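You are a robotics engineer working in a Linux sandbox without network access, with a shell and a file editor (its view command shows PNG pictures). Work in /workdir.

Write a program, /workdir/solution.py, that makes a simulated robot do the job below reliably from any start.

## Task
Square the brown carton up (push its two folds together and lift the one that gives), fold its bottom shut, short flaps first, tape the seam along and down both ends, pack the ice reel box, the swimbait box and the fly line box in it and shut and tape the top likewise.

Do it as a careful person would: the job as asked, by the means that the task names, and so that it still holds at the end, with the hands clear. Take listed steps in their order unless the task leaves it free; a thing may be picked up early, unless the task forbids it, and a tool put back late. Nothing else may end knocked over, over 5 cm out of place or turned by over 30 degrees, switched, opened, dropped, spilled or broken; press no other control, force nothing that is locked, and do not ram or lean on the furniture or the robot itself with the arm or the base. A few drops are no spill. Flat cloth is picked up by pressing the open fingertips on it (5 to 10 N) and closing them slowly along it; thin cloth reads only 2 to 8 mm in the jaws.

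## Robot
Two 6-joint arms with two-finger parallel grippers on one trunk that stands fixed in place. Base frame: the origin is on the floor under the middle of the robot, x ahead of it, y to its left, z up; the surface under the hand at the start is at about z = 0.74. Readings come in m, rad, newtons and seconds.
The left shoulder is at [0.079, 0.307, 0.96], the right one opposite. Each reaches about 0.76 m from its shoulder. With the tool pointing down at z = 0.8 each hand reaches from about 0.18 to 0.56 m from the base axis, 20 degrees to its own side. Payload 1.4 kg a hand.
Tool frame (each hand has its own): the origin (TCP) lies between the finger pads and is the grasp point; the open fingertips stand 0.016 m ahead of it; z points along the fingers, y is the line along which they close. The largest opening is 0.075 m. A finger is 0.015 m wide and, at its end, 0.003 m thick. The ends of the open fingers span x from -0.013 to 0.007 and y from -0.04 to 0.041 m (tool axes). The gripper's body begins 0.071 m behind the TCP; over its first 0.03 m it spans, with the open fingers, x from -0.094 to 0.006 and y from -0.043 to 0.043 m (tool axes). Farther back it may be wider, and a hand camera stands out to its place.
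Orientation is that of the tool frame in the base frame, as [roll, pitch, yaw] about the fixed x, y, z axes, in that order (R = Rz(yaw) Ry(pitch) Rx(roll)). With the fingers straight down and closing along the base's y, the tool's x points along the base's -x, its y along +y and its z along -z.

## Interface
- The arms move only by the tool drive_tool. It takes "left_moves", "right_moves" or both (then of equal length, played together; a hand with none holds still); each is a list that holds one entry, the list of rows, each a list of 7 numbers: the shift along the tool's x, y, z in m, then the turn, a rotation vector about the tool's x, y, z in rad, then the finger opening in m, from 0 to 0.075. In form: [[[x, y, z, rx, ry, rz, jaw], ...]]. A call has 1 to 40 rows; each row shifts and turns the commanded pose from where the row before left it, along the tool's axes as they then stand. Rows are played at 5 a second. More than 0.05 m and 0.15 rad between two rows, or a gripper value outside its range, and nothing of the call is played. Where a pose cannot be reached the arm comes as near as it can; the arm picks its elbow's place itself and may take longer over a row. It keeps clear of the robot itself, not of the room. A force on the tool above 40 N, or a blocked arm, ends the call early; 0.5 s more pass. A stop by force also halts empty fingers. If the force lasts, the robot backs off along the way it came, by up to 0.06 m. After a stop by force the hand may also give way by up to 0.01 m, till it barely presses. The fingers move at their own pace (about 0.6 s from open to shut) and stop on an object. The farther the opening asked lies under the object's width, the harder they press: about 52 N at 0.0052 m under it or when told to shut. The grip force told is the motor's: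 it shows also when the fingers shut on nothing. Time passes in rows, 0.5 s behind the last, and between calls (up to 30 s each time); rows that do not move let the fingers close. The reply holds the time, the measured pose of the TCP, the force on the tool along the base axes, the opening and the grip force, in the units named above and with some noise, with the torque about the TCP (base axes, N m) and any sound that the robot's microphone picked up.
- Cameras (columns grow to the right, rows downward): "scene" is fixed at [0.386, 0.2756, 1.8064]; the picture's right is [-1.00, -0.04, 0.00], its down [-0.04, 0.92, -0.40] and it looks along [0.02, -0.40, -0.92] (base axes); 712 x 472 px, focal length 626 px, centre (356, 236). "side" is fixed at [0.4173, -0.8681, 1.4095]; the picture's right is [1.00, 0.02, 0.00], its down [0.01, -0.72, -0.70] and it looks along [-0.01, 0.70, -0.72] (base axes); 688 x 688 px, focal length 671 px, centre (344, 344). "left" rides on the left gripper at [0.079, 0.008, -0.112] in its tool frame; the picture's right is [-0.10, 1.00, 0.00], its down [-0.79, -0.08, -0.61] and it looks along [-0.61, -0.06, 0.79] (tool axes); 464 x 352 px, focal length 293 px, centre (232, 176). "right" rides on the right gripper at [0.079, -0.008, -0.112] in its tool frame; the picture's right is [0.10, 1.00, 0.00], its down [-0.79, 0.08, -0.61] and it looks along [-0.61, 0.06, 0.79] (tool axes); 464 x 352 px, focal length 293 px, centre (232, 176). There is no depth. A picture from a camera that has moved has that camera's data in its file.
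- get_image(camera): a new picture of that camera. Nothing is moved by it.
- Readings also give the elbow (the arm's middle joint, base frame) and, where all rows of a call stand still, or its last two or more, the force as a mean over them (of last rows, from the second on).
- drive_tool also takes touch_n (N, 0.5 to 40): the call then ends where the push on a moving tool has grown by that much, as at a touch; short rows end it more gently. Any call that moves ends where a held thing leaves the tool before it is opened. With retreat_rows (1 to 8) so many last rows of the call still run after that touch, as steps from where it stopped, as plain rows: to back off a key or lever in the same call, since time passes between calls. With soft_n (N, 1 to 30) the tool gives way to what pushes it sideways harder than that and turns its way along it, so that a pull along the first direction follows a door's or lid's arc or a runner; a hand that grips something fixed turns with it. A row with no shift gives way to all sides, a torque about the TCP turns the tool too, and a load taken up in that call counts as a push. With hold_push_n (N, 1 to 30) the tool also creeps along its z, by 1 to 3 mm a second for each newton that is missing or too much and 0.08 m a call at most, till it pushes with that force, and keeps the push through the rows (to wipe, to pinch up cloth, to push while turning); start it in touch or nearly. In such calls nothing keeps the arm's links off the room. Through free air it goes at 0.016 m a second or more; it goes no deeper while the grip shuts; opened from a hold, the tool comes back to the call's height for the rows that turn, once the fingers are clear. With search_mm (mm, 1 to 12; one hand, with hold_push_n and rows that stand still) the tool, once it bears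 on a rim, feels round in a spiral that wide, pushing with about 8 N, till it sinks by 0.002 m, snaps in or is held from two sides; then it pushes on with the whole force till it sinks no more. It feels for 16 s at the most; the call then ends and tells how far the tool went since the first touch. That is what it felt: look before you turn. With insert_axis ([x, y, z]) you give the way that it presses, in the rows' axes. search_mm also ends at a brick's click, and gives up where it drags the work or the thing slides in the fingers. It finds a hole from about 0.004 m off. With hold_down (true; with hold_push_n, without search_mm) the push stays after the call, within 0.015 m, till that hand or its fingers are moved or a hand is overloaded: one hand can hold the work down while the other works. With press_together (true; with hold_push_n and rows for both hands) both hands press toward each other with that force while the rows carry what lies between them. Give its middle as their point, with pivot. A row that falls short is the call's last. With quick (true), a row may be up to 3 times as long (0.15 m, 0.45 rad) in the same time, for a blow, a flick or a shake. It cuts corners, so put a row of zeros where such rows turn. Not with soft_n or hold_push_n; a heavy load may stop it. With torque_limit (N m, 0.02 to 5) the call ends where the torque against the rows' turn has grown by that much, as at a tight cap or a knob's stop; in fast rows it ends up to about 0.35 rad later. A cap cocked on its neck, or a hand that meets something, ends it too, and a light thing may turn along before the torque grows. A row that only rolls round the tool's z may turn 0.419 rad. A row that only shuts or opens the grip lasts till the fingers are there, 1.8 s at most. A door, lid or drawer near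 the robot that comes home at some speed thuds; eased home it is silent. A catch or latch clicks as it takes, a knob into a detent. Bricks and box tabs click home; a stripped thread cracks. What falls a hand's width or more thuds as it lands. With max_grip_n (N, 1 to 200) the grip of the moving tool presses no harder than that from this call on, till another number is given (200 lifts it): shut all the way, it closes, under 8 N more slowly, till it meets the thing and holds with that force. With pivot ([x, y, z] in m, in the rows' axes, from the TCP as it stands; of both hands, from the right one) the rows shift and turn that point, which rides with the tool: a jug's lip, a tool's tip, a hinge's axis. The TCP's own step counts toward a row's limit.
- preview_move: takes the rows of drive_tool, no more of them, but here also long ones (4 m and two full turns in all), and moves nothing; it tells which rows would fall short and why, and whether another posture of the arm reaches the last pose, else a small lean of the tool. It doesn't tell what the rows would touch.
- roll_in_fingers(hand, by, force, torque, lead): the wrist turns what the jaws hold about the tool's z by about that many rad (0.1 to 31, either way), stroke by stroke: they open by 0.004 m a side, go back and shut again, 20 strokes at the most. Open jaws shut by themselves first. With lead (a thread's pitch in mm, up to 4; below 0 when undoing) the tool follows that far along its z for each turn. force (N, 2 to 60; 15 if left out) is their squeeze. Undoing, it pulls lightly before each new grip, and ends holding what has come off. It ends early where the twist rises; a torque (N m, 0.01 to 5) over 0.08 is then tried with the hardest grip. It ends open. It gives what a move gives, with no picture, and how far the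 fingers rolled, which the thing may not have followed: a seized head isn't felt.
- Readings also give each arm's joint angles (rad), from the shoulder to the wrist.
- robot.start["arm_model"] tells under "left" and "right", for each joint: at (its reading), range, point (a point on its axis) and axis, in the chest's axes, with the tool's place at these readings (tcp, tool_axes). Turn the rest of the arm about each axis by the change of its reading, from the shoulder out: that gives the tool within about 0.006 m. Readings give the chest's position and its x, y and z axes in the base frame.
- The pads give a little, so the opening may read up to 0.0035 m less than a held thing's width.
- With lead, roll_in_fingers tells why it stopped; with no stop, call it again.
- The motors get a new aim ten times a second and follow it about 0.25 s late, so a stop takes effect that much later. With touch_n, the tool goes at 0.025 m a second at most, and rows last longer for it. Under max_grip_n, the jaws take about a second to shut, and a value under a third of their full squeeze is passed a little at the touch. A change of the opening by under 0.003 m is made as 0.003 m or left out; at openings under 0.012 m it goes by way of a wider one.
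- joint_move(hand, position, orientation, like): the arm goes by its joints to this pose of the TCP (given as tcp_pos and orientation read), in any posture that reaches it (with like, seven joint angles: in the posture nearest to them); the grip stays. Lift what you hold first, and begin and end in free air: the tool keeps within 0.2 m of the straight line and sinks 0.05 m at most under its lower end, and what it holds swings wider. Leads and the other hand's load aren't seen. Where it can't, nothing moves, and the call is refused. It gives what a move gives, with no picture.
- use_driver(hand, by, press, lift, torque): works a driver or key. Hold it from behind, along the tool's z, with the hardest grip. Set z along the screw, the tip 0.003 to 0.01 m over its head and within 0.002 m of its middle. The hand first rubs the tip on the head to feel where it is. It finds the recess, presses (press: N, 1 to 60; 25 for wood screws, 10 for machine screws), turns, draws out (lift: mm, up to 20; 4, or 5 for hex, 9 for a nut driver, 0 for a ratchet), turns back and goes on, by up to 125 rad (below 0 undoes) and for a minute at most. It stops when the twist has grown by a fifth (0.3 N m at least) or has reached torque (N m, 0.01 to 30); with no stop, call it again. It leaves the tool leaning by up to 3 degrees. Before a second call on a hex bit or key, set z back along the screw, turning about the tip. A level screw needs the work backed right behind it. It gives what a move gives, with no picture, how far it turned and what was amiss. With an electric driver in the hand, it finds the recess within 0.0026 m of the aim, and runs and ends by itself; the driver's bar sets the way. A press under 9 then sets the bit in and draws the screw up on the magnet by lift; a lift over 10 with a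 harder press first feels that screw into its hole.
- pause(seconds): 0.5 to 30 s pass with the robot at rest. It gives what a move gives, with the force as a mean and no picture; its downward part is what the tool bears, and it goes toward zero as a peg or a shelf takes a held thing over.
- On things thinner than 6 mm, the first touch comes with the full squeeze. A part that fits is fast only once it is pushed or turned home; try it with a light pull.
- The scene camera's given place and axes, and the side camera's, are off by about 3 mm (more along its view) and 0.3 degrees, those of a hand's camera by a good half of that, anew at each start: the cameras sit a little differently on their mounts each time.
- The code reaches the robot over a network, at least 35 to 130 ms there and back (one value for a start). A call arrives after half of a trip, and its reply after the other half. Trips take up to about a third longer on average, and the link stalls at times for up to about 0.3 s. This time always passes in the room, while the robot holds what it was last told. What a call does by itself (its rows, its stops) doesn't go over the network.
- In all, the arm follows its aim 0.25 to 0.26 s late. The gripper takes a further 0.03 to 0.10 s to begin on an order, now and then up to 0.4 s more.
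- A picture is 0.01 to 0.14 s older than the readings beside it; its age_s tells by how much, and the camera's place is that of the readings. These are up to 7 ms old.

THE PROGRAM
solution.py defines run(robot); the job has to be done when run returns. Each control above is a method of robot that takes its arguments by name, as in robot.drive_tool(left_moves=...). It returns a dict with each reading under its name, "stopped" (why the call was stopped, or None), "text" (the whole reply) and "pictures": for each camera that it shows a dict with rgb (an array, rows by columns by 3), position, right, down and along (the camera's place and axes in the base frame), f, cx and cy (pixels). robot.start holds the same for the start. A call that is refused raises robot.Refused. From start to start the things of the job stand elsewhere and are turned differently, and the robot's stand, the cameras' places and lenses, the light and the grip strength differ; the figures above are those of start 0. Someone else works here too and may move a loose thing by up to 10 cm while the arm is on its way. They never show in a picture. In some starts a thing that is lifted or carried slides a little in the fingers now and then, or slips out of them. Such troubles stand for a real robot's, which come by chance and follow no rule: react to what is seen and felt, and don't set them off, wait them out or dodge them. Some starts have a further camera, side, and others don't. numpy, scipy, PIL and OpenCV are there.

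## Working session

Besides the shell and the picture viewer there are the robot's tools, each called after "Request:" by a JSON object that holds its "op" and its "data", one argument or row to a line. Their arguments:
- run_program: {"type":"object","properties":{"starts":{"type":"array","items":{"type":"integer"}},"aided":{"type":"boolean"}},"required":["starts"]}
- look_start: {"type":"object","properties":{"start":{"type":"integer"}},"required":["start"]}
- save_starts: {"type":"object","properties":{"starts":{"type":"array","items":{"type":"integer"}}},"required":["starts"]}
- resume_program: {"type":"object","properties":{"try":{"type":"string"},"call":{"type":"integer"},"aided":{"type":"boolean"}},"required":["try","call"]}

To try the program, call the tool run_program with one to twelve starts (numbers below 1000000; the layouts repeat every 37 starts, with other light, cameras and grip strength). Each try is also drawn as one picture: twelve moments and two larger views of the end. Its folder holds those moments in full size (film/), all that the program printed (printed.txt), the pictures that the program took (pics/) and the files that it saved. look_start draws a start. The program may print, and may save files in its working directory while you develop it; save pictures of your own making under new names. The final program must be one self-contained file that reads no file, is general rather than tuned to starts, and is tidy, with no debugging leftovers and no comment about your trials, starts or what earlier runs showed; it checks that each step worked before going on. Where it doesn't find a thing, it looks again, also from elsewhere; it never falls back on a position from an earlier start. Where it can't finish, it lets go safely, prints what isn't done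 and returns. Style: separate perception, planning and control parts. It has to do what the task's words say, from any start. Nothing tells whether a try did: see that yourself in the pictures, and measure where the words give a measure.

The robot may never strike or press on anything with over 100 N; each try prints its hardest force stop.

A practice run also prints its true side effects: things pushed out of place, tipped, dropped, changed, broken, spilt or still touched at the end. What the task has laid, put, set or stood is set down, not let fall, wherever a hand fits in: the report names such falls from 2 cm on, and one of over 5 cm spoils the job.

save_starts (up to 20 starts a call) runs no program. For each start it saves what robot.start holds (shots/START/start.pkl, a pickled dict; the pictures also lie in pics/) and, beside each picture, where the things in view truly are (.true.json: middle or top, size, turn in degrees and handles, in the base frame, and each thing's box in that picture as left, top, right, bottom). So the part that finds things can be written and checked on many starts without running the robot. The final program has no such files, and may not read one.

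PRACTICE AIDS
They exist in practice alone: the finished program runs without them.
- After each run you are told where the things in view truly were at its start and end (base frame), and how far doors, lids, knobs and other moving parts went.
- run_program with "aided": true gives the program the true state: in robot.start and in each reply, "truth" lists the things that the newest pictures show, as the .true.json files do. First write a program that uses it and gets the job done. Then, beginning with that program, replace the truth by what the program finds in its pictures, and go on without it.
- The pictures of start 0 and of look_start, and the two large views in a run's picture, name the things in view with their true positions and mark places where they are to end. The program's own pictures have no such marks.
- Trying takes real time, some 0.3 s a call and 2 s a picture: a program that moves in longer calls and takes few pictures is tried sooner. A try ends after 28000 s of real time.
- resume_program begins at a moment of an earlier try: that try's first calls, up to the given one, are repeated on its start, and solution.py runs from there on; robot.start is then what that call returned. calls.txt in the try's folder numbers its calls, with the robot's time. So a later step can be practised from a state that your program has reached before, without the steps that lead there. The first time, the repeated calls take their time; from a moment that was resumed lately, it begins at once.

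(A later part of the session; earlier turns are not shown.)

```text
truly, at the end (base frame, m): brown carton middle [0.471, -0.129, 0.792], turned -40.0 degrees; ice reel box middle [0.45, -0.167, 0.766], turned 141.0 degrees; brown carton inside top [0.422, -0.188, 0.748], turned -40.0 degrees; swimbait box middle [0.417, -0.186, 0.8], turned -129.0 degrees; fly line box middle [0.404, -0.218, 0.765], turned -39.0 degrees; brown carton back wall middle [0.378, -0.252, 0.792], turned to 92.6 degrees (shut 90.0, open 0.0); brown carton back top flap middle [0.403, -0.222, 0.843], turned to 90.3 degrees (shut 90.0, open 0.0); red tape gun middle [0.46, -0.448, 0.769], turned 11.0 degrees; brown carton right top flap middle [0.48, -0.238, 0.839], turned to 90.1 degrees (shut 90.0, open 0.0); brown carton back bottom flap middle [0.403, -0.222, 0.742], turned to 90.0 degrees (shut 90.0, open 0.0); brown carton left top flap middle [0.369, -0.142, 0.839], turned to 90.3 degrees (shut 90.0, open 0.0); brown carton right wall middle [0.511, -0.262, 0.792], turned to 87.4 degrees (shut 90.0, open 0.0); brown carton front top flap middle [0.447, -0.158, 0.843], turned to 90.3 degrees (shut 90.0, open 0.0); brown carton right bottom flap middle [0.48, -0.238, 0.745], turned to 89.7 degrees (shut 90.0, open 0.0); brown carton left wall middle [0.338, -0.119, 0.792], turned to 87.4 degrees (shut 90.0, open 0.0); brown carton left bottom flap middle [0.369, -0.142, 0.745], turned to 89.7 degrees (shut 90.0, open 0.0)
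truly, parts that move: brown carton front bottom flap turns from 90 (shut) to 0 (open) degrees: 0 at the start, 0 to 90.3 on the way, 90 at the end; brown carton left bottom flap turns from 90 (shut) to 0 (open) degrees: 0 at the start, -5.4 to 147.9 on the way, 89.7 at the end; brown carton back bottom flap turns from 90 (shut) to 0 (open) degrees: 0 at the start, 0 to 90.3 on the way, 90 at the end; brown carton right bottom flap turns from 90 (shut) to 0 (open) degrees: -0 at the start, -0.7 to 145.3 on the way, 89.7 at the end; brown carton left wall turns from 90 (shut) to 0 (open) degrees: 2 at the start, 2 to 135 on the way, 87.4 at the end; brown carton back wall turns from 90 (shut) to 0 (open) degrees: 178 at the start, 45 to 178 on the way, 92.6 at the end; brown carton right wall turns from 90 (shut) to 0 (open) degrees: 2 at the start, 2 to 135 on the way, 87.4 at the end; brown carton left top flap turns from 90 (shut) to 0 (open) degrees: 0 at the start, -3.2 to 148 on the way, 90.3 at the end
trying again: the tape gun is not where it was
end call 691 t=1348 real=1779 w87 b 90 90 90? 90 t 90 90 90 90 @0.471,-0.129,0.792 y-40 t90

start 62: the program ran to its end; ended at 1185 s after 583 calls; force stops 0; side effects: none; picture: runs/099_start62/film.png
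truly, at the start (base frame, m): brown carton middle [0.331, -0.094, 0.742], turned -71.0 degrees; ice reel box middle [0.379, 0.107, 0.76], turned -167.0 degrees; brown carton inside top [0.288, -0.109, 0.818], turned -71.0 degrees; swimbait box middle [0.554, 0.142, 0.755], turned 85.0 degrees; fly line box middle [0.411, 0.234, 0.757], turned -142.0 degrees; brown carton front bottom flap middle [0.247, -0.123, 0.742], turned to 0.0 degrees (shut 90.0, open 0.0); brown carton left bottom flap middle [0.239, -0.089, 0.748], turned to 0.0 degrees (shut 90.0, open 0.0); brown carton left wall middle [0.319, -0.061, 0.748], turned to 2.0 degrees (shut 90.0, open 0.0); brown carton back bottom flap middle [0.295, -0.265, 0.751], turned to 0.0 degrees (shut 90.0, open 0.0); brown carton back wall middle [0.379, -0.236, 0.751], turned to 178.0 degrees (shut 90.0, open 0.0); brown carton right bottom flap middle [0.31, -0.297, 0.744], turned to -0.0 degrees (shut 90.0, open 0.0); brown carton right wall middle [0.391, -0.269, 0.744], turned to 2.0 degrees (shut 90.0, open 0.0); brown carton left top flap middle [0.399, -0.033, 0.748], turned to 0.0 degrees (shut 90.0, open 0.0); brown carton front top flap middle [0.415, -0.065, 0.742], turned to 0.0 degrees (shut 90.0, open 0.0); brown carton back top flap middle [0.463, -0.207, 0.751], turned to 0.0 degrees (shut 90.0, open 0.0); brown carton right top flap middle [0.471, -0.242, 0.744], turned to -0.0 degrees (shut 90.0, open 0.0)
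truly, at the end (base frame, m): brown carton middle [0.469, -0.128, 0.792], turned -39.0 degrees; ice reel box middle [0.446, -0.168, 0.766], turned 142.0 degrees; brown carton inside top [0.421, -0.188, 0.748], turned -39.0 degrees; swimbait box middle [0.422, -0.186, 0.8], turned -129.0 degrees; fly line box middle [0.403, -0.218, 0.765], turned 141.0 degrees; brown carton back top flap middle [0.399, -0.22, 0.843], turned to 90.3 degrees (shut 90.0, open 0.0); red tape gun middle [0.42, -0.501, 0.769], turned 10.0 degrees; brown carton back wall middle [0.375, -0.25, 0.792], turned to 91.4 degrees (shut 90.0, open 0.0); brown carton right top flap middle [0.479, -0.236, 0.839], turned to 90.3 degrees (shut 90.0, open 0.0); brown carton left top flap middle [0.365, -0.142, 0.839], turned to 90.3 degrees (shut 90.0, open 0.0); brown carton front top flap middle [0.445, -0.158, 0.843], turned to 90.3 degrees (shut 90.0, open 0.0); brown carton right wall middle [0.509, -0.259, 0.792], turned to 88.6 degrees (shut 90.0, open 0.0); brown carton back bottom flap middle [0.399, -0.22, 0.742], turned to 90.0 degrees (shut 90.0, open 0.0); brown carton left wall middle [0.335, -0.119, 0.792], turned to 88.6 degrees (shut 90.0, open 0.0); brown carton left bottom flap middle [0.365, -0.142, 0.745], turned to 89.7 degrees (shut 90.0, open 0.0)
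truly, parts that move: brown carton front bottom flap turns from 90 (shut) to 0 (open) degrees: 0 at the start, -0.3 to 90.4 on the way, 90 at the end; brown carton left bottom flap turns from 90 (shut) to 0 (open) degrees: 0 at the start, -5.4 to 147.3 on the way, 89.7 at the end; brown carton left wall turns from 90 (shut) to 0 (open) degrees: 2 at the start, 2 to 135 on the way, 88.6 at the end; brown carton back bottom flap turns from 90 (shut) to 0 (open) degrees: 0 at the start, 0 to 90.3 on the way, 90 at the end; brown carton back wall turns from 90 (shut) to 0 (open) degrees: 178 at the start, 45 to 178 on the way, 91.4 at the end; brown carton right bottom flap turns from 90 (shut) to 0 (open) degrees: -0 at the start, -0.5 to 145.5 on the way, 89.7 at the end; brown carton right wall turns from 90 (shut) to 0 (open) degrees: 2 at the start, 2 to 135 on the way, 88.6 at the end; brown carton left top flap turns from 90 (shut) to 0 (open) degrees: 0 at the start, 0 to 146 on the way, 90.3 at the end
end call 583 t=1185 real=1619 w89 b 90 90? 90? 90 t 90 90 90 90 @0.469,-0.128,0.792 y-39 t90

start 63: the program ran to its end; ended at 1297 s after 608 calls; force stops 0; side effects: none; picture: runs/099_start63/film.png
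truly, at the start (base frame, m): brown carton middle [0.41, -0.18, 0.742], turned -101.0 degrees; ice reel box middle [0.309, 0.175, 0.76], turned 73.0 degrees; brown carton inside top [0.366, -0.171, 0.818], turned -101.0 degrees; swimbait box middle [0.257, -0.04, 0.755], turned -105.0 degrees; fly line box middle [0.534, 0.068, 0.757], turned 28.0 degrees; brown carton back bottom flap middle [0.294, -0.31, 0.751], turned to 0.0 degrees (shut 90.0, open 0.0); brown carton back wall middle [0.381, -0.327, 0.751], turned to 178.0 degrees (shut 90.0, open 0.0); brown carton front bottom flap middle [0.322, -0.163, 0.742], turned to 0.0 degrees (shut 90.0, open 0.0); brown carton left bottom flap middle [0.333, -0.129, 0.748], turned to 0.0 degrees (shut 90.0, open 0.0); brown carton right bottom flap middle [0.291, -0.345, 0.744], turned to -0.0 degrees (shut 90.0, open 0.0); brown carton left wall middle [0.416, -0.145, 0.748], turned to 2.0 degrees (shut 90.0, open 0.0); brown carton right wall middle [0.374, -0.362, 0.744], turned to 2.0 degrees (shut 90.0, open 0.0); brown carton back top flap middle [0.468, -0.344, 0.751], turned to 0.0 degrees (shut 90.0, open 0.0); brown carton front top flap middle [0.497, -0.197, 0.742], turned to 0.0 degrees (shut 90.0, open 0.0); brown carton left top flap middle [0.5, -0.162, 0.748], turned to 0.0 degrees (shut 90.0, open 0.0); brown carton right top flap middle [0.458, -0.378, 0.744], turned to -0.0 degrees (shut 90.0, open 0.0)
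truly, at the end (base frame, m): brown carton middle [0.467, -0.125, 0.792], turned -38.0 degrees; ice reel box middle [0.44, -0.162, 0.767], turned 142.0 degrees; brown carton inside top [0.419, -0.185, 0.748], turned -38.0 degrees; swimbait box middle [0.416, -0.189, 0.801], turned -129.0 degrees; fly line box middle [0.399, -0.216, 0.765], turned -38.0 degrees; red tape gun middle [0.369, -0.597, 0.769], turned 11.0 degrees; brown carton back wall middle [0.376, -0.249, 0.792], turned to 92.6 degrees (shut 90.0, open 0.0); brown carton back top flap middle [0.4, -0.219, 0.843], turned to 90.3 degrees (shut 90.0, open 0.0); brown carton right top flap middle [0.478, -0.234, 0.839], turned to 90.1 degrees (shut 90.0, open 0.0); brown carton left top flap middle [0.365, -0.14, 0.839], turned to 90.1 degrees (shut 90.0, open 0.0); brown carton back bottom flap middle [0.4, -0.219, 0.742], turned to 90.0 degrees (shut 90.0, open 0.0); brown carton right wall middle [0.509, -0.257, 0.792], turned to 87.4 degrees (shut 90.0, open 0.0); brown carton front top flap middle [0.443, -0.155, 0.843], turned to 90.3 degrees (shut 90.0, open 0.0); brown carton right bottom flap middle [0.478, -0.234, 0.745], turned to 89.7 degrees (shut 90.0, open 0.0); brown carton left wall middle [0.334, -0.118, 0.792], turned to 87.4 degrees (shut 90.0, open 0.0); brown carton left bottom flap middle [0.365, -0.14, 0.745], turned to 89.7 degrees (shut 90.0, open 0.0)
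truly, parts that move: brown carton back bottom flap turns from 90 (shut) to 0 (open) degrees: 0 at the start, -0.4 to 90.3 on the way, 90 at the end; brown carton back wall turns from 90 (shut) to 0 (open) degrees: 178 at the start, 45 to 178 on the way, 92.6 at the end; brown carton front bottom flap turns from 90 (shut) to 0 (open) degrees: 0 at the start, -1.5 to 90.3 on the way, 90 at the end; brown carton left bottom flap turns from 90 (shut) to 0 (open) degrees: 0 at the start, -5.4 to 147.7 on the way, 89.7 at the end; brown carton right bottom flap turns from 90 (shut) to 0 (open) degrees: -0 at the start, -0 to 148.7 on the way, 89.7 at the end; brown carton left wall turns from 90 (shut) to 0 (open) degrees: 2 at the start, 2 to 135 on the way, 87.4 at the end; brown carton right wall turns from 90 (shut) to 0 (open) degrees: 2 at the start, 2 to 135 on the way, 87.4 at the end; brown carton back top flap turns from 90 (shut) to 0 (open) degrees: 0 at the start, -0.7 to 90.4 on the way, 90.3 at the end
trying again: the tape gun is not where it was
end call 608 t=1297 real=1735 w87 b 90 90 90? 90 t 90 90 90 90 @0.467,-0.125,0.792 y-38 t90

start 64: the program ran to its end; ended at 1319 s after 669 calls; force stops 0; side effects: none; picture: runs/099_start64/film.png
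truly, at the start (base frame, m): brown carton middle [0.353, -0.176, 0.742], turned -71.0 degrees; ice reel box middle [0.299, 0.076, 0.76], turned 117.0 degrees; brown carton inside top [0.311, -0.191, 0.818], turned -71.0 degrees; swimbait box middle [0.458, 0.057, 0.755], turned 52.0 degrees; fly line box middle [0.409, 0.209, 0.757], turned -147.0 degrees; brown carton back bottom flap middle [0.319, -0.347, 0.751], turned to 0.0 degrees (shut 90.0, open 0.0); brown carton back wall middle [0.403, -0.317, 0.751], turned to 178.0 degrees (shut 90.0, open 0.0); brown carton front bottom flap middle [0.269, -0.205, 0.742], turned to 0.0 degrees (shut 90.0, open 0.0); brown carton left bottom flap middle [0.261, -0.171, 0.748], turned to 0.0 degrees (shut 90.0, open 0.0); brown carton right bottom flap middle [0.334, -0.379, 0.744], turned to -0.0 degrees (shut 90.0, open 0.0); brown carton left wall middle [0.341, -0.143, 0.748], turned to 2.0 degrees (shut 90.0, open 0.0); brown carton right wall middle [0.414, -0.35, 0.744], turned to 2.0 degrees (shut 90.0, open 0.0); brown carton left top flap middle [0.421, -0.114, 0.748], turned to 0.0 degrees (shut 90.0, open 0.0); brown carton back top flap middle [0.486, -0.288, 0.751], turned to 0.0 degrees (shut 90.0, open 0.0); brown carton front top flap middle [0.437, -0.146, 0.742], turned to 0.0 degrees (shut 90.0, open 0.0); brown carton right top flap middle [0.494, -0.322, 0.744], turned to -0.0 degrees (shut 90.0, open 0.0)
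truly, at the end (base frame, m): brown carton middle [0.472, -0.127, 0.792], turned -43.0 degrees; ice reel box middle [0.448, -0.165, 0.766], turned 138.0 degrees; brown carton inside top [0.419, -0.183, 0.748], turned -43.0 degrees; swimbait box middle [0.418, -0.184, 0.8], turned 49.0 degrees; fly line box middle [0.398, -0.212, 0.765], turned 138.0 degrees; brown carton back top flap middle [0.397, -0.215, 0.843], turned to 90.3 degrees (shut 90.0, open 0.0); brown carton back wall middle [0.371, -0.243, 0.792], turned to 92.6 degrees (shut 90.0, open 0.0); red tape gun middle [0.415, -0.543, 0.769], turned 11.0 degrees; brown carton right top flap middle [0.474, -0.237, 0.839], turned to 90.3 degrees (shut 90.0, open 0.0); brown carton left top flap middle [0.369, -0.133, 0.839], turned to 90.4 degrees (shut 90.0, open 0.0); brown carton right wall middle [0.503, -0.262, 0.792], turned to 87.4 degrees (shut 90.0, open 0.0); brown carton front top flap middle [0.446, -0.155, 0.843], turned to 90.3 degrees (shut 90.0, open 0.0); brown carton back bottom flap middle [0.397, -0.215, 0.742], turned to 90.0 degrees (shut 90.0, open 0.0); brown carton left wall middle [0.34, -0.108, 0.792], turned to 87.4 degrees (shut 90.0, open 0.0); brown carton left bottom flap middle [0.369, -0.133, 0.745], turned to 89.7 degrees (shut 90.0, open 0.0)
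truly, parts that move: brown carton back bottom flap turns from 90 (shut) to 0 (open) degrees: 0 at the start, -0.2 to 90.3 on the way, 90 at the end; brown carton back wall turns from 90 (shut) to 0 (open) degrees: 178 at the start, 45 to 178 on the way, 92.6 at the end; brown carton front bottom flap turns from 90 (shut) to 0 (open) degrees: 0 at the start, 0 to 90.3 on the way, 90 at the end; brown carton left bottom flap turns from 90 (shut) to 0 (open) degrees: 0 at the start, -5.3 to 148.3 on the way, 89.7 at the end; brown carton right bottom flap turns from 90 (shut) to 0 (open) degrees: -0 at the start, -0.1 to 147.6 on the way, 89.7 at the end; brown carton left wall turns from 90 (shut) to 0 (open) degrees: 2 at the start, 2 to 135 on the way, 87.4 at the end; brown carton right wall turns from 90 (shut) to 0 (open) degrees: 2 at the start, 2 to 135 on the way, 87.4 at the end; brown carton left top flap turns from 90 (shut) to 0 (open) degrees: 0 at the start, 0 to 147.5 on the way, 90.4 at the end
trying again: the tape gun has slipped out of the fingers
end call 669 t=1319 real=1793 w87 b 90 90? 90? 90 t 90 90 90 90 @0.472,-0.127,0.792 y-43 t90

start 65: the program ran to its end; ended at 1173 s after 561 calls; force stops 0; side effects: none; picture: runs/099_start65/film.png
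truly, at the start (base frame, m): brown carton middle [0.307, -0.014, 0.742], turned -86.0 degrees; ice reel box middle [0.363, 0.248, 0.76], turned -10.0 degrees; brown carton inside top [0.263, -0.017, 0.818], turned -86.0 degrees; swimbait box middle [0.582, 0.224, 0.755], turned -97.0 degrees; fly line box middle [0.471, 0.29, 0.757], turned 97.0 degrees; brown carton left wall middle [0.305, 0.021, 0.748], turned to 2.0 degrees (shut 90.0, open 0.0); brown carton left bottom flap middle [0.22, 0.015, 0.748], turned to 0.0 degrees (shut 90.0, open 0.0); brown carton front bottom flap middle [0.218, -0.02, 0.742], turned to 0.0 degrees (shut 90.0, open 0.0); brown carton back wall middle [0.317, -0.164, 0.751], turned to 178.0 degrees (shut 90.0, open 0.0); brown carton left top flap middle [0.389, 0.027, 0.748], turned to 0.0 degrees (shut 90.0, open 0.0); brown carton back bottom flap middle [0.229, -0.17, 0.751], turned to 0.0 degrees (shut 90.0, open 0.0); brown carton front top flap middle [0.396, -0.008, 0.742], turned to 0.0 degrees (shut 90.0, open 0.0); brown carton back top flap middle [0.406, -0.158, 0.751], turned to 0.0 degrees (shut 90.0, open 0.0); red tape gun middle [0.414, -0.396, 0.769], turned 10.0 degrees
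truly, at the end (base frame, m): brown carton middle [0.464, -0.122, 0.792], turned -39.0 degrees; ice reel box middle [0.449, -0.162, 0.766], turned -39.0 degrees; brown carton inside top [0.415, -0.181, 0.748], turned -39.0 degrees; swimbait box middle [0.421, -0.181, 0.8], turned -129.0 degrees; fly line box middle [0.402, -0.214, 0.765], turned -40.0 degrees; red tape gun middle [0.414, -0.396, 0.769], turned 10.0 degrees; brown carton back wall middle [0.371, -0.244, 0.792], turned to 92.6 degrees (shut 90.0, open 0.0); brown carton back top flap middle [0.396, -0.215, 0.843], turned to 90.3 degrees (shut 90.0, open 0.0); brown carton right top flap middle [0.474, -0.231, 0.839], turned to 90.1 degrees (shut 90.0, open 0.0); brown carton back bottom flap middle [0.396, -0.215, 0.742], turned to 90.0 degrees (shut 90.0, open 0.0); brown carton left top flap middle [0.362, -0.135, 0.839], turned to 90.0 degrees (shut 90.0, open 0.0); brown carton right wall middle [0.504, -0.254, 0.792], turned to 87.4 degrees (shut 90.0, open 0.0); brown carton front top flap middle [0.44, -0.151, 0.843], turned to 90.3 degrees (shut 90.0, open 0.0); brown carton left wall middle [0.331, -0.112, 0.792], turned to 87.4 degrees (shut 90.0, open 0.0); brown carton left bottom flap middle [0.362, -0.135, 0.745], turned to 89.7 degrees (shut 90.0, open 0.0); brown carton front bottom flap middle [0.44, -0.151, 0.742], turned to 90.0 degrees (shut 90.0, open 0.0)
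truly, parts that move: brown carton left wall turns from 90 (shut) to 0 (open) degrees: 2 at the start, 2 to 135 on the way, 87.4 at the end; brown carton left bottom flap turns from 90 (shut) to 0 (open) degrees: 0 at the start, -5.2 to 147.9 on the way, 89.7 at the end; brown carton front bottom flap turns from 90 (shut) to 0 (open) degrees: 0 at the start, 0 to 90.3 on the way, 90 at the end; brown carton back wall turns from 90 (shut) to 0 (open) degrees: 178 at the start, 45 to 178 on the way, 92.6 at the end; brown carton left top flap turns from 90 (shut) to 0 (open) degrees: 0 at the start, 0 to 147.3 on the way, 90 at the end; brown carton back bottom flap turns from 90 (shut) to 0 (open) degrees: 0 at the start, 0 to 90.3 on the way, 90 at the end; brown carton front top flap turns from 90 (shut) to 0 (open) degrees: 0 at the start, 0 to 90.3 on the way, 90.3 at the end; brown carton back top flap turns from 90 (shut) to 0 (open) degrees: 0 at the start, -1.3 to 90.3 on the way, 90.3 at the end
end call 561 t=1173 real=1648 w87 b 90 90? 90 90 t 90 90 90 90 @0.464,-0.122,0.792 y-39 t90

start 67: the program ran to its end; ended at 1520 s after 814 calls; force stops 0; side effects: none; picture: runs/099_start67/film.png
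truly, at the start (base frame, m): brown carton middle [0.417, -0.142, 0.742], turned -68.0 degrees; ice reel box middle [0.37, 0.036, 0.76], turned -176.0 degrees; brown carton inside top [0.376, -0.159, 0.818], turned -68.0 degrees; swimbait box middle [0.33, 0.151, 0.755], turned 127.0 degrees; fly line box middle [0.546, 0.108, 0.757], turned 106.0 degrees; brown carton left bottom flap middle [0.325, -0.141, 0.748], turned to 0.0 degrees (shut 90.0, open 0.0); brown carton front bottom flap middle [0.335, -0.175, 0.742], turned to 0.0 degrees (shut 90.0, open 0.0); brown carton left wall middle [0.404, -0.109, 0.748], turned to 2.0 degrees (shut 90.0, open 0.0); brown carton back bottom flap middle [0.391, -0.314, 0.751], turned to 0.0 degrees (shut 90.0, open 0.0); brown carton back wall middle [0.474, -0.281, 0.751], turned to 178.0 degrees (shut 90.0, open 0.0); brown carton left top flap middle [0.483, -0.078, 0.748], turned to 0.0 degrees (shut 90.0, open 0.0); brown carton front top flap middle [0.5, -0.109, 0.742], turned to 0.0 degrees (shut 90.0, open 0.0); brown carton right bottom flap middle [0.408, -0.345, 0.744], turned to -0.0 degrees (shut 90.0, open 0.0); brown carton right wall middle [0.487, -0.314, 0.744], turned to 2.0 degrees (shut 90.0, open 0.0); brown carton back top flap middle [0.556, -0.247, 0.751], turned to 0.0 degrees (shut 90.0, open 0.0); brown carton right top flap middle [0.566, -0.281, 0.744], turned to -0.0 degrees (shut 90.0, open 0.0)
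truly, at the end (base frame, m): brown carton middle [0.467, -0.124, 0.792], turned -42.0 degrees; ice reel box middle [0.443, -0.158, 0.767], turned 138.0 degrees; brown carton inside top [0.416, -0.181, 0.748], turned -42.0 degrees; swimbait box middle [0.412, -0.188, 0.801], turned -133.0 degrees; fly line box middle [0.396, -0.217, 0.765], turned 139.0 degrees; brown carton back wall middle [0.369, -0.242, 0.792], turned to 92.6 degrees (shut 90.0, open 0.0); red tape gun middle [0.426, -0.542, 0.769], turned 23.0 degrees; brown carton back top flap middle [0.395, -0.214, 0.843], turned to 90.3 degrees (shut 90.0, open 0.0); brown carton right top flap middle [0.472, -0.234, 0.839], turned to 90.1 degrees (shut 90.0, open 0.0); brown carton back bottom flap middle [0.395, -0.214, 0.742], turned to 90.0 degrees (shut 90.0, open 0.0); brown carton right wall middle [0.501, -0.258, 0.792], turned to 87.4 degrees (shut 90.0, open 0.0); brown carton left top flap middle [0.364, -0.133, 0.839], turned to 90.2 degrees (shut 90.0, open 0.0); brown carton front top flap middle [0.441, -0.152, 0.843], turned to 90.3 degrees (shut 90.0, open 0.0); brown carton left wall middle [0.335, -0.109, 0.792], turned to 87.4 degrees (shut 90.0, open 0.0); brown carton left bottom flap middle [0.364, -0.133, 0.745], turned to 89.7 degrees (shut 90.0, open 0.0); brown carton front bottom flap middle [0.441, -0.152, 0.742], turned to 90.0 degrees (shut 90.0, open 0.0)
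truly, parts that move: brown carton left bottom flap turns from 90 (shut) to 0 (open) degrees: 0 at the start, -5.5 to 148.2 on the way, 89.7 at the end; brown carton front bottom flap turns from 90 (shut) to 0 (open) degrees: 0 at the start, -0.1 to 90.3 on the way, 90 at the end; brown carton left wall turns from 90 (shut) to 0 (open) degrees: 2 at the start, 2 to 135 on the way, 87.4 at the end; brown carton back bottom flap turns from 90 (shut) to 0 (open) degrees: 0 at the start, 0 to 90.3 on the way, 90 at the end; brown carton back wall turns from 90 (shut) to 0 (open) degrees: 178 at the start, 45 to 178 on the way, 92.6 at the end; brown carton left top flap turns from 90 (shut) to 0 (open) degrees: 0 at the start, 0 to 147.9 on the way, 90.2 at the end; brown carton front top flap turns from 90 (shut) to 0 (open) degrees: 0 at the start, 0 to 90.3 on the way, 90.3 at the end; brown carton right bottom flap turns from 90 (shut) to 0 (open) degrees: -0 at the start, -0.3 to 147.8 on the way, 89.7 at the end
trying again: the fly line box is not where it was
trying again: the fly line box has slipped out of the fingers
trying again: the tape gun has slipped out of the fingers
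trying again: the swimbait box has slipped out of the fingers
end call 814 t=1520 real=1987 w87 b 90 90? 90 90 t 90 90 90 90 @0.467,-0.124,0.792 y-42 t90

start 70: the program ran to its end; ended at 1309 s after 683 calls; force stops 0; side effects: none; picture: runs/099_start70/film.png
truly, at the start (base frame, m): brown carton middle [0.41, -0.089, 0.742], turned -74.0 degrees; ice reel box middle [0.363, 0.174, 0.76], turned 144.0 degrees; brown carton inside top [0.368, -0.101, 0.818], turned -74.0 degrees; swimbait box middle [0.467, 0.174, 0.755], turned -87.0 degrees; fly line box middle [0.579, 0.172, 0.757], turned -174.0 degrees; brown carton left bottom flap middle [0.319, -0.078, 0.748], turned to 0.0 degrees (shut 90.0, open 0.0); brown carton front bottom flap middle [0.325, -0.113, 0.742], turned to 0.0 degrees (shut 90.0, open 0.0); brown carton left wall middle [0.401, -0.055, 0.748], turned to 2.0 degrees (shut 90.0, open 0.0); brown carton back bottom flap middle [0.366, -0.257, 0.751], turned to 0.0 degrees (shut 90.0, open 0.0); brown carton back wall middle [0.452, -0.233, 0.751], turned to 178.0 degrees (shut 90.0, open 0.0); brown carton right bottom flap middle [0.38, -0.29, 0.744], turned to -0.0 degrees (shut 90.0, open 0.0); brown carton left top flap middle [0.482, -0.032, 0.748], turned to 0.0 degrees (shut 90.0, open 0.0); brown carton front top flap middle [0.496, -0.064, 0.742], turned to 0.0 degrees (shut 90.0, open 0.0); brown carton right wall middle [0.461, -0.267, 0.744], turned to 2.0 degrees (shut 90.0, open 0.0); brown carton back top flap middle [0.537, -0.208, 0.751], turned to 0.0 degrees (shut 90.0, open 0.0); brown carton right top flap middle [0.543, -0.243, 0.744], turned to -0.0 degrees (shut 90.0, open 0.0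)
truly, at the end (base frame, m): brown carton middle [0.468, -0.126, 0.792], turned -42.0 degrees; ice reel box middle [0.445, -0.157, 0.767], turned 139.0 degrees; brown carton inside top [0.417, -0.183, 0.748], turned -42.0 degrees; swimbait box middle [0.418, -0.183, 0.801], turned 48.0 degrees; fly line box middle [0.4, -0.21, 0.765], turned 135.0 degrees; brown carton back wall middle [0.371, -0.245, 0.792], turned to 92.5 degrees (shut 90.0, open 0.0); brown carton back top flap middle [0.396, -0.216, 0.843], turned to 90.3 degrees (shut 90.0, open 0.0); red tape gun middle [0.468, -0.498, 0.769], turned 11.0 degrees; brown carton right top flap middle [0.474, -0.235, 0.839], turned to 90.0 degrees (shut 90.0, open 0.0); brown carton back bottom flap middle [0.396, -0.216, 0.742], turned to 90.0 degrees (shut 90.0, open 0.0); brown carton right wall middle [0.503, -0.26, 0.792], turned to 87.5 degrees (shut 90.0, open 0.0); brown carton left top flap middle [0.366, -0.135, 0.839], turned to 90.0 degrees (shut 90.0, open 0.0); brown carton front top flap middle [0.443, -0.154, 0.843], turned to 90.3 degrees (shut 90.0, open 0.0); brown carton left wall middle [0.336, -0.111, 0.792], turned to 87.5 degrees (shut 90.0, open 0.0); brown carton left bottom flap middle [0.366, -0.135, 0.745], turned to 89.7 degrees (shut 90.0, open 0.0); brown carton front bottom flap middle [0.443, -0.154, 0.742], turned to 90.0 degrees (shut 90.0, open 0.0)
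truly, parts that move: brown carton left bottom flap turns from 90 (shut) to 0 (open) degrees: 0 at the start, -5.2 to 148.2 on the way, 89.7 at the end; brown carton front bottom flap turns from 90 (shut) to 0 (open) degrees: 0 at the start, 0 to 90.3 on the way, 90 at the end; brown carton left wall turns from 90 (shut) to 0 (open) degrees: 2 at the start, 2 to 135 on the way, 87.5 at the end; brown carton back bottom flap turns from 90 (shut) to 0 (open) degrees: 0 at the start, 0 to 90.3 on the way, 90 at the end; brown carton back wall turns from 90 (shut) to 0 (open) degrees: 178 at the start, 45 to 178 on the way, 92.5 at the end; brown carton right bottom flap turns from 90 (shut) to 0 (open) degrees: -0 at the start, -0 to 147.2 on the way, 89.7 at the end; brown carton left top flap turns from 90 (shut) to 0 (open) degrees: 0 at the start, 0 to 146.8 on the way, 90 at the end; brown carton front top flap turns from 90 (shut) to 0 (open) degrees: 0 at the start, -0.6 to 90.4 on the way, 90.3 at the end
trying again: the tape gun has slipped out of the fingers
trying again: the tape gun is not where it was
trying again: the tape has not taken hold
end call 683 t=1309 real=1805 w88 b 90 90? 90 90 t 90 90 90 90 @0.468,-0.126,0.792 y-42 t90
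```

```bash
cd /workdir; sed -n '/===== 8/,$p' runs/099_start90/log.txt | grep -v "fit \|>travel" | cut -c1-210 | tail -90
```

```text
[349 675s]    find ice reel box 15 26 0.58 1
[349 675s] LOC ice reel box (0.433,0.247,0.760,-105) ['sc'] err[-10.   14.3   0. ] +79.7d tilt0 
[349 675s] LOC fly line box (0.537,0.224,0.757,-104) ['sc'] err[-1.4 -1.2  0.5] -1.2d tilt0 
[349 675s] LOC swimbait box (0.461,0.351,0.755,163) ['sc'] err[ 1.  -0.4  0. ] -1.2d tilt0 
[354 682s] LOC brown carton (0.459,-0.195,0.867,-46) ['sc', 'le', 'ri'] err[ 0.7 -0.1  1. ] -0.2d lean2.7 up[ 0. -0. -0.  0.]  w87 b 90 90 90 90 t 0 -0 1 1 @0.516,-0.144,0.866 y135 t90
[355 688s] slide:2850 | l[0.417 0.008 0.962] e[ 1. -2. -2.] 0.6d F[ 0.  0. -1.] g0 | r[ 0.401 -0.182  0.964] e[-2. -2. -1.] 0.2d F[-0.  1.  0.] g0 w87 b 90 90 90 90 t 0 -0 2 -0 @0.500,-0.102,0.866 y87 t90
[358 688s] LOC brown carton (0.423,-0.097,0.867,-93) ['sc', 'le', 'ri'] err[-1. -2.  1.] -0.3d lean2.4 up[ 0.  0. -0.  0.]  w87 b 90 90 90 90 t 0 -0 2 -0 @0.500,-0.102,0.866 y87 t90
[363 695s] LOC brown carton (0.423,-0.096,0.867,-93) ['sc', 'le', 'ri'] err[-0.3 -0.8  1. ] -0.3d lean2.1 up[ 0.  0. -0.  0.]  w87 b 90 90 90 90 t 0 -0 2 -0 @0.500,-0.102,0.866 y87 t90
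[365 706s] squeeze_carry:2956 | l[0.497 0.025 0.927] e[ 3.  1. -4.] 0.8d F[-0.  0. -0.] g75 | r[ 0.429 -0.228  0.933] e[-1. -1. -1.] 0.4d F[ 2. -1.  0.] g75 w87 b 90 90 90 90 t 0 -0 1 -0 @0.439,-0.093,0.742 y68
[371 711s] LOC brown carton (0.439,-0.091,0.818,-112) ['le', 'ri', 'sc'] err[-0.9 -0.4 -0.2] -0.7d lean2.2 up[ 0.  0. -0.  0.]  w87 b 90 90 90 90 t 0 -0 1 -0 @0.439,-0.093,0.742 y68 t0
[375 724s] LOC brown carton (0.440,-0.092,0.818,-112) ['sc', 'ri'] err[ 0.9  0.1 -0.2] -0.6d lean0.8 up[ 0.  0. -0.  0.]  w87 b 90 90 90 90 t 0 -0 1 -0 @0.439,-0.093,0.742 y68 t0
[376 726s] clasp:2906 | r[0.383 0.051 0.785] e[-2.  1.  2.] 0.9d F[ 0. -0.  0.] g30 w87 b 90 90 90 90 t 0 -0 1 -0 @0.439,-0.093,0.742 y68 t0
[377 728s] fingers right 2.7mm 56.6N
[378 736s] pinch_carry:2919 | r[ 0.507 -0.057  0.937] e[-2. -3. -1.] 1.2d F[ 1.  1. -0.] g3 f7:rtf-3 w87 b 90 90 90 90 t 0 -5 1 -0 @0.478,0.054,0.817 y-54 t88
[379 738s] pinch_carry:2920 | r[ 0.508 -0.056  0.9  ] e[-1. -3.  2.] 0.6d F[-0.  1. -1.] g3 f7:rtf-3 w87 b 90 90 90 90 t 0 0 1 -0 @0.477,0.060,0.793 y-54 t89
[380 739s] fingers right 29.6mm 0.0N
[381 740s] pinch_carry:2925 | r[ 0.459 -0.093  0.95 ] e[-1. -2.  2.] 0.3d F[ 1.  1. -0.] g30 w87 b 90 90 90 90 t 0 0 1 -0 @0.476,0.059,0.792 y-54 t90
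[385 746s] LOC brown carton (0.415,0.011,0.792,125) ['le', 'sc'] err[-0.1 -1.7  0.3] -0.5d lean2.5 up[ 0.  0. -0.  1.]  w87 b 90 90 90 90 t 0 0 1 -0 @0.476,0.059,0.792 y-54 t90
[386 747s] pause (0.5,) w87 b 90 90 90 90 t 0 0 1 -0 @0.476,0.059,0.792 y-54 t90
[386 747s] ===== 9 packing the ice reel box real=982
[389 756s]    find ice reel box 45 73 0.62 2
[389 756s]    find ice reel box 42 70 0.60 2
[389 756s] LOC ice reel box (0.443,0.239,0.760,173) ['sc', 'le'] err[-0.2  5.6  0. ] -1.6d tilt0 
PRINT trying again: the ice reel box is not where it was
[390 757s] withdraw:2452 | l[0.441 0.237 0.826] e[-0. -1.  0.] 0.1d F[-0.  0. -0.] g0 | r[ 0.459 -0.095  0.953] e[-0. -2.  2.] 0.2d F[2. 0. 0.] g30 w87 b 90 90 90 90 t 0 0 1 -0 @0.476,0.059,0.792 y-54 t90
[393 763s] LOC brown carton (0.417,0.012,0.792,-54) ['sc'] err[1.2 0.6 0.3] +0.4d lean2.1 up[-0.  0.  0. -0.]  w87? b 90 90? 90? 90? t 0 0 1 -0 @0.476,0.059,0.792 y-54 t90
[393 763s] LOC tape gun (0.546,-0.546,0.769,31) ['sc'] err[ 3.8  4.1 -0. ] -3.0d tilt0 
[393 763s] LOC ice reel box (0.443,0.239,0.760,173) ['sc'] err[-0.2  5.6  0. ] -1.6d tilt0 
[393 763s] LOC fly line box (0.537,0.224,0.757,-104) ['sc'] err[-1.4 -1.2  0.5] -1.2d tilt0 
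[393 763s] LOC swimbait box (0.461,0.351,0.755,163) ['sc'] err[ 1.  -0.4  0. ] -1.2d tilt0 
[397 770s] LOC brown carton (0.416,0.014,0.792,-55) ['sc', 'le'] err[0.9 1.2 0.3] -0.7d lean2.4 up[0. 0. 1. 1.]  w87 b 90 90 90 90 t 0 0 1 -0 @0.476,0.059,0.792 y-54 t90
[398 772s] clasp:2906 | l[0.474 0.072 0.895] e[4. 2. 3.] 0.9d F[-0.  0.  0.] g30 w87 b 90 90 90 90 t 0 0 1 -0 @0.476,0.059,0.792 y-54 t90
[399 774s] fingers left 2.7mm 55.4N
[400 776s] pinch_carry:2919 | l[0.483 0.084 0.896] e[6. 2. 2.] 0.6d F[-2. -1. -1.] g3 f7:ftf-3 w87 b 90 90 90 90 t 0 0 -0 -0 @0.491,0.074,0.796 y-64 t91
[401 777s] pinch_carry:2920 | l[0.483 0.084 0.895] e[6. 2. 4.] 0.6d F[-1.  1.  0.] g3 f6:ftf-4 w87 b 90 90 90 90 t 0 0 -0 -0 @0.491,0.074,0.795 y-64 t91
[402 778s] fingers left 29.6mm 0.1N
[403 780s] pinch_carry:2925 | l[0.476 0.1   0.949] e[6. 3. 0.] 0.2d F[ 0. -0. -0.] g30 w87 b 90 90 90 90 t 0 0 -0 -0 @0.491,0.074,0.792 y-64 t90
[408 785s] LOC brown carton (0.424,0.037,0.792,-64) ['le', 'sc'] err[ 0.4 -0.4  0.3] -0.1d lean2.0 up[ 0. -0.  0. -1.]  w87 b 90 90 90 90 t 0 0 -0 -0 @0.491,0.074,0.792 y-64 t90
[412 792s] LOC brown carton (0.424,0.034,0.792,-64) ['sc', 'le'] err[ 0.5 -3.6  0.3] -0.3d lean2.0 up[ 1.  0.  0. -0.]  w87 b 90 90 90 90 t 0 0 -0 -0 @0.491,0.074,0.792 y-64 t90
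[413 794s] clasp:2906 | l[0.35  0.009 0.891] e[ 0.  0. -1.] 0.6d F[0. 0. 0.] g30 w87 b 90 90 90 90 t 0 0 -0 -0 @0.491,0.074,0.792 y-64 t90
[414 796s] fingers left 2.7mm 56.3N
[415 798s] pinch_carry:2919 | l[0.342 0.011 0.891] e[ 1.  1. -3.] 0.3d F[-0.  0. -1.] g3 f2:btf-5 w87 b 90 90 90 90 t 0 0 -0 -1 @0.483,0.077,0.793 y-63 t90
[416 799s] pinch_carry:2920 | l[0.341 0.011 0.89 ] e[ 0.  1. -1.] 0.4d F[ 1. -0.  4.] g3 f0:btf-4 w87 b 90 90 90 90 t 0 0 -0 -1 @0.484,0.076,0.792 y-63 t90
[417 800s] fingers left 29.6mm 0.1N
[418 801s] pinch_carry:2925 | l[0.333 0.025 0.945] e[ 0.  1. -5.] 0.6d F[-1. -1.  0.] g30 w87 b 90 90 90 90 t 0 0 -0 -1 @0.484,0.076,0.792 y-63 t90
[422 806s] LOC brown carton (0.415,0.038,0.792,-64) ['le', 'sc'] err[-1.5 -2.   0.3] -0.8d lean2.2 up[ 1.  0.  0. -1.]  w87 b 90 90 90 90 t 0 0 -0 -1 @0.484,0.076,0.792 y-63 t90
[426 813s] LOC ice reel box (0.439,0.233,0.760,173) ['sc', 'le'] err[-4.2 -0.2  0. ] -1.7d tilt0 
[427 815s] take:2784 | l[0.455 0.229 0.771] e[-4. -2. -1.] 0.8d F[0. 1. 0.] g74 w87 b 90 90 90 90 t 0 0 -0 -1 @0.481,0.072,0.792 y-63 t90
[428 818s] fingers left 55.9mm 15.9N
[429 819s] take:2790 | l[0.454 0.229 0.79 ] e[-5. -2. -7.] 1.0d F[ 0. -1. -2.] g56 held[-7.  2. -1.] w87 b 90 90 90 90 t 0 0 -0 -1 @0.481,0.072,0.792 y-63 t90
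[432 824s] LOC brown carton (0.414,0.034,0.792,-63) ['sc', 'le'] err[ 0.2 -0.8  0.3] -0.3d lean2.0 up[ 0. -0.  0.  0.]  w87 b 90 90 90 90 t 0 0 -0 -1 @0.481,0.072,0.792 y-63 t90
[434 824s] LOAD ice reel box [-0.013 -0.     0.014] [-0.166 -0.    -0.986] err[ 1.1  0.1 -2.1] 
[436 828s] put_in:3161 | l[0.438 0.032 0.841] e[-6. -3. -2.] 0.7d F[ 2. -1. -1.] g56 held[-0.  1. -3.] w87 b 90 90 90 90 t 0 0 -0 -1 @0.481,0.072,0.792 y-63 t90
[437 831s] lower:2358 | l[0.438 0.031 0.786] e[-6. -3. -2.] 0.7d F[-1.  1. -1.] g56 H2:rbf+2 P16:ltf+1 held[-0.  1. -4.] w87 b 90 90 90 90 t 0 0 -0 -1 @0.481,0.072,0.792 y-63 t90
[438 833s]    MOVED ice reel box [0.435, 0.045, 0.776] -63.0 -> [0.437, 0.046, 0.767] -63.0 0
[438 833s] fingers left 63.8mm 0.1N
[439 836s] put_in:3166 | l[0.426 0.025 0.973] e[-5. -3. -2.] 1.0d F[-2.  2. -1.] g64 w87 b 90 90 90 90 t 0 0 -0 -1 @0.481,0.072,0.792 y-63 t90
[441 837s] pause (0.5,) w87 b 90 90 90 90 t 0 0 -0 -1 @0.481,0.072,0.792 y-63 t90
[441 837s] ===== 10 packing the fly line box real=1127
[445 847s] LOC fly line box (0.536,0.224,0.757,-105) ['sc', 'le'] err[-2.3 -1.1  0.5] -2.3d tilt0 
[445 847s]    find swimbait box 0 0 0.00 2
[446 853s]    MOVED ice reel box [0.437, 0.046, 0.767] -63.0 -> [0.406, 0.065, 0.767] -44.0 0
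[446 853s]    MOVED fly line box [0.538, 0.225, 0.757] 77.0 -> [0.442, 0.255, 0.757] 70.0 0
[446 853s] pull:2814 | l[0.471 0.239 0.817] e[-1. -1.  0.] 0.8d F[-1. -0. -1.] g0 P16:ftf+2 w87 b 90 90 90 90 t 0 0 -0 -1 @0.439,0.105,0.792 y-43 t90
[450 855s] LOC fly line box (0.442,0.257,0.757,-111) ['le', 'sc'] err[0.3 2.2 0.5] -0.6d tilt0 
[453 860s] LOC fly line box (0.441,0.252,0.757,-111) ['sc', 'le'] err[-0.7 -3.1  0.5] -1.3d tilt0 
[454 864s]    MOVED fly line box [0.442, 0.255, 0.757] 70.0 -> [0.416, 0.267, 0.757] 67.0 0
[454 864s] pull:2814 | l[0.442 0.247 0.817] e[-2. -0.  0.] 0.6d F[-0. -1. -1.] g0 P16:ftf+3 w87 b 90 90 90 90 t 0 0 -0 -1 @0.434,0.108,0.792 y-41 t90
[458 866s] LOC fly line box (0.415,0.267,0.757,-113) ['le', 'sc'] err[-1.4  0.1  0.5] -0.3d tilt0 
[461 873s] LOC fly line box (0.415,0.267,0.757,-116) ['sc', 'le'] err[-1.5 -0.3  0.5] -2.6d tilt0 
[462 877s] pull:2814 | l[0.44  0.239 0.821] e[-1. -0. -0.] 0.6d F[ 0. -0. -1.] g0 w87 b 90 90 90 90 t 0 0 -0 -1 @0.434,0.108,0.792 y-41 t90
[466 879s]    find fly line box 38 43 0.88 2
[466 879s]    find fly line box 38 43 0.88 2
[466 879s] LOC fly line box (0.414,0.266,0.757,-114) ['le', 'sc'] err[-2.4 -1.4  0.5] -0.7d tilt0 
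[469 886s] LOC fly line box (0.414,0.268,0.757,-115) ['sc', 'le'] err[-1.5  1.2  0.5] -2.4d tilt0 
[470 890s] pull:2814 | l[0.439 0.241 0.822] e[-2.  0.  0.] 0.6d F[ 0. -0. -1.] g0 w87 b 90 90 90 90 t 0 0 -0 -1 @0.434,0.108,0.792 y-41 t90
[474 892s]    find fly line box 38 43 0.88 2
[474 892s]    find fly line box 38 43 0.88 2
[474 892s] LOC fly line box (0.414,0.265,0.757,-114) ['le', 'sc'] err[-2.4 -1.9  0.5] -1.0d tilt0 
[477 899s] LOC fly line box (0.414,0.268,0.757,-115) ['sc', 'le'] err[-1.5  1.2  0.5] -2.3d tilt0 
[478 903s] pull:2814 | l[0.439 0.242 0.821] e[-2.  1. -0.] 0.5d F[-0.  0. -2.] g0 w87 b 90 90 90 90 t 0 0 -0 -1 @0.434,0.108,0.792 y-41 t90
[482 905s]    find fly line box 38 43 0.88 2
[482 905s]    find fly line box 38 43 0.88 2
[482 905s] LOC fly line box (0.414,0.266,0.757,-114) ['le', 'sc'] err[-1.9 -1.3  0.5] -0.5d tilt0 
[485 912s] LOC fly line box (0.415,0.268,0.757,-115) ['sc', 'le'] err[-1.2  0.8  0.5] -2.3d tilt0 
[486 916s] pull:2814 | l[0.44  0.242 0.821] e[-1.  1.  0.] 0.6d F[ 0. -1. -1.] g0 w87 b 90 90 90 90 t 0 0 -0 -1 @0.434,0.108,0.792 y-41 t90
[490 918s]    find fly line box 38 43 0.88 2
[490 918s]    find fly line box 38 43 0.88 2
[490 918s] LOC fly line box (0.414,0.265,0.757,-114) ['le', 'sc'] err[-2.4 -1.7  0.5] -0.7d tilt0 
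PRINT FAILED 10 packing the fly line box Stuck('too many attempts have failed') achieve:2728<pack:3145<run:3352
```

```bash
cd /workdir && grep -n -B8 -A8 "PRINT" runs/099_start59/log.txt | grep -v "fit " | cut -c1-260 | head -40
```

```text
112-[91 180s] approach:2765>travel | l[0.437 0.106 0.791] e[-2.  2.  3.] 0.1d F[-2. -0.  0.] g0 
113-[92 181s] approach:2765>travel | l[0.438 0.104 0.788] e[-0. -0. -1.] 0.2d F[-2.  0. -0.] g0 
114-[93 183s] approach:2765>travel | r[ 0.354 -0.281  0.799] e[ 1. -7. -4.] 0.9d F[0. 0. 1.] g75 
115-[94 184s] approach:2765>travel | r[ 0.354 -0.274  0.802] e[-0.  0. -1.] 0.2d F[ 0. -0.  0.] g75 
117-[97 184s] LOC brown carton (0.394,-0.104,0.746,-102) ['sc', 'le', 'ri'] err[-5.1  2.  -0.2] +0.4d lean-88.0 up[0. 0. 0. 0.]  w2 b 0 -0 0 0 t 0 0 0 0 @0.415,-0.033,0.742 y-103 t0
118-[98 186s] square:2865 | l[0.436 0.104 0.748] e[-1. -2.  1.] 0.3d F[-1.  2.  5.] g0 f0:table-7 | r[ 0.354 -0.271  0.766] e[0. 2. 4.] 0.4d F[-1. -1.  7.] g75 f0:table-3 w2 b 0 -0 0 0 t 0 0 0 0 @0.415,-0.033,0.742 y-103 t0
119-[99 190s]    ! ['stopped in row 15 (left hand): the force on the tool passed its limit at 40 N (the readings are from after the stop); the commanded pose is now the measured one']
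120:PRINT trying again: stopped in row 15 (left hand): the force on the tool passed its limit at 40 N (the readings are from after the stop); the commanded pose is now the measured one
121-[100 191s] withdraw:2452 | l[0.435 0.096 0.749] e[ 0. -0.  0.] 0.0d F[2. 3. 5.] g0 f1:lw+1 f0:table-6 | r[ 0.366 -0.217  0.79 ] e[-1.  0. -0.] 0.1d F[ 0. -0. -0.] g75 w2 b 0 -0 0 0 t 0 0 0 0 @0.418,-0.021,0.742 y-103 t0
122-[101 193s] withdraw:2461 | l[0.439 0.119 0.831] e[-2. -2. -4.] 0.5d F[-0. -0. -0.] g0 w2 b 0 -0 0 0 t 0 0 0 0 @0.417,-0.022,0.742 y-102 t0
123-[102 195s] withdraw:2461 | r[ 0.366 -0.217  0.879] e[ 0.  1. -1.] 0.0d F[ 0. -0. -0.] g75 w2 b 0 -0 0 0 t 0 0 0 0 @0.417,-0.022,0.742 y-102 t0
124-[103 198s] clear_hands:2743>travel | l[0.269 0.441 0.958] e[ 3. -0. -2.] 0.5d F[1. 1. 0.] g0 
125-[104 200s] clear_hands:2743>travel | r[ 0.27  -0.439  1.041] e[4. 2. 1.] 0.3d F[ 1. -1.  1.] g75 
126-[105 201s] clear_hands:2743>travel | r[ 0.265 -0.442  1.04 ] e[-1. -1.  1.] 0.2d F[ 0. -0.  2.] g75 
--
801-[689 1351s] lay_gun:3046 | r[ 0.381 -0.468  0.761] e[ 1. -1.  0.] 0.4d F[-3.  2.  3.] g22 f3:gun0-5 w87 b 90 90? 90 90 t 90 90 90 90 @0.473,-0.119,0.792 y-40 t90
802-[690 1352s] fingers right 54.9mm 0.1N
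803-[691 1354s] lay_gun:3049 | r[ 0.38  -0.468  0.818] e[ 0. -0. -3.] 0.5d F[-0.  0. -1.] g55 w87 b 90 90? 90 90 t 90 90 90 90 @0.473,-0.119,0.792 y-40 t90
805-[693 1354s] LOC tape gun (0.421,-0.443,0.769,12) ['sc', 'ri'] err[6.4 4.1 0. ] +1.9d tilt0 
806-[694 1358s] return_gun:3078>travel | l[0.265 0.44  0.96 ] e[-1. -1. -0.] 0.6d F[ 1. -1.  1.] g30 
807-[695 1360s] return_gun:3078>travel | r[ 0.269 -0.442  1.04 ] e[ 3. -1. -0.] 0.9d F[ 1. -0. -1.] g55 
808-[696 1361s] pause (0.5,) w87 b 90 90 90? 90 t 90 90 90 90 @0.473,-0.119,0.792 y-40 t90
809:PRINT end call 696 t=1361 real=1813 w87 b 90 90 90? 90 t 90 90 90 90 @0.473,-0.119,0.792 y-40 t90
```

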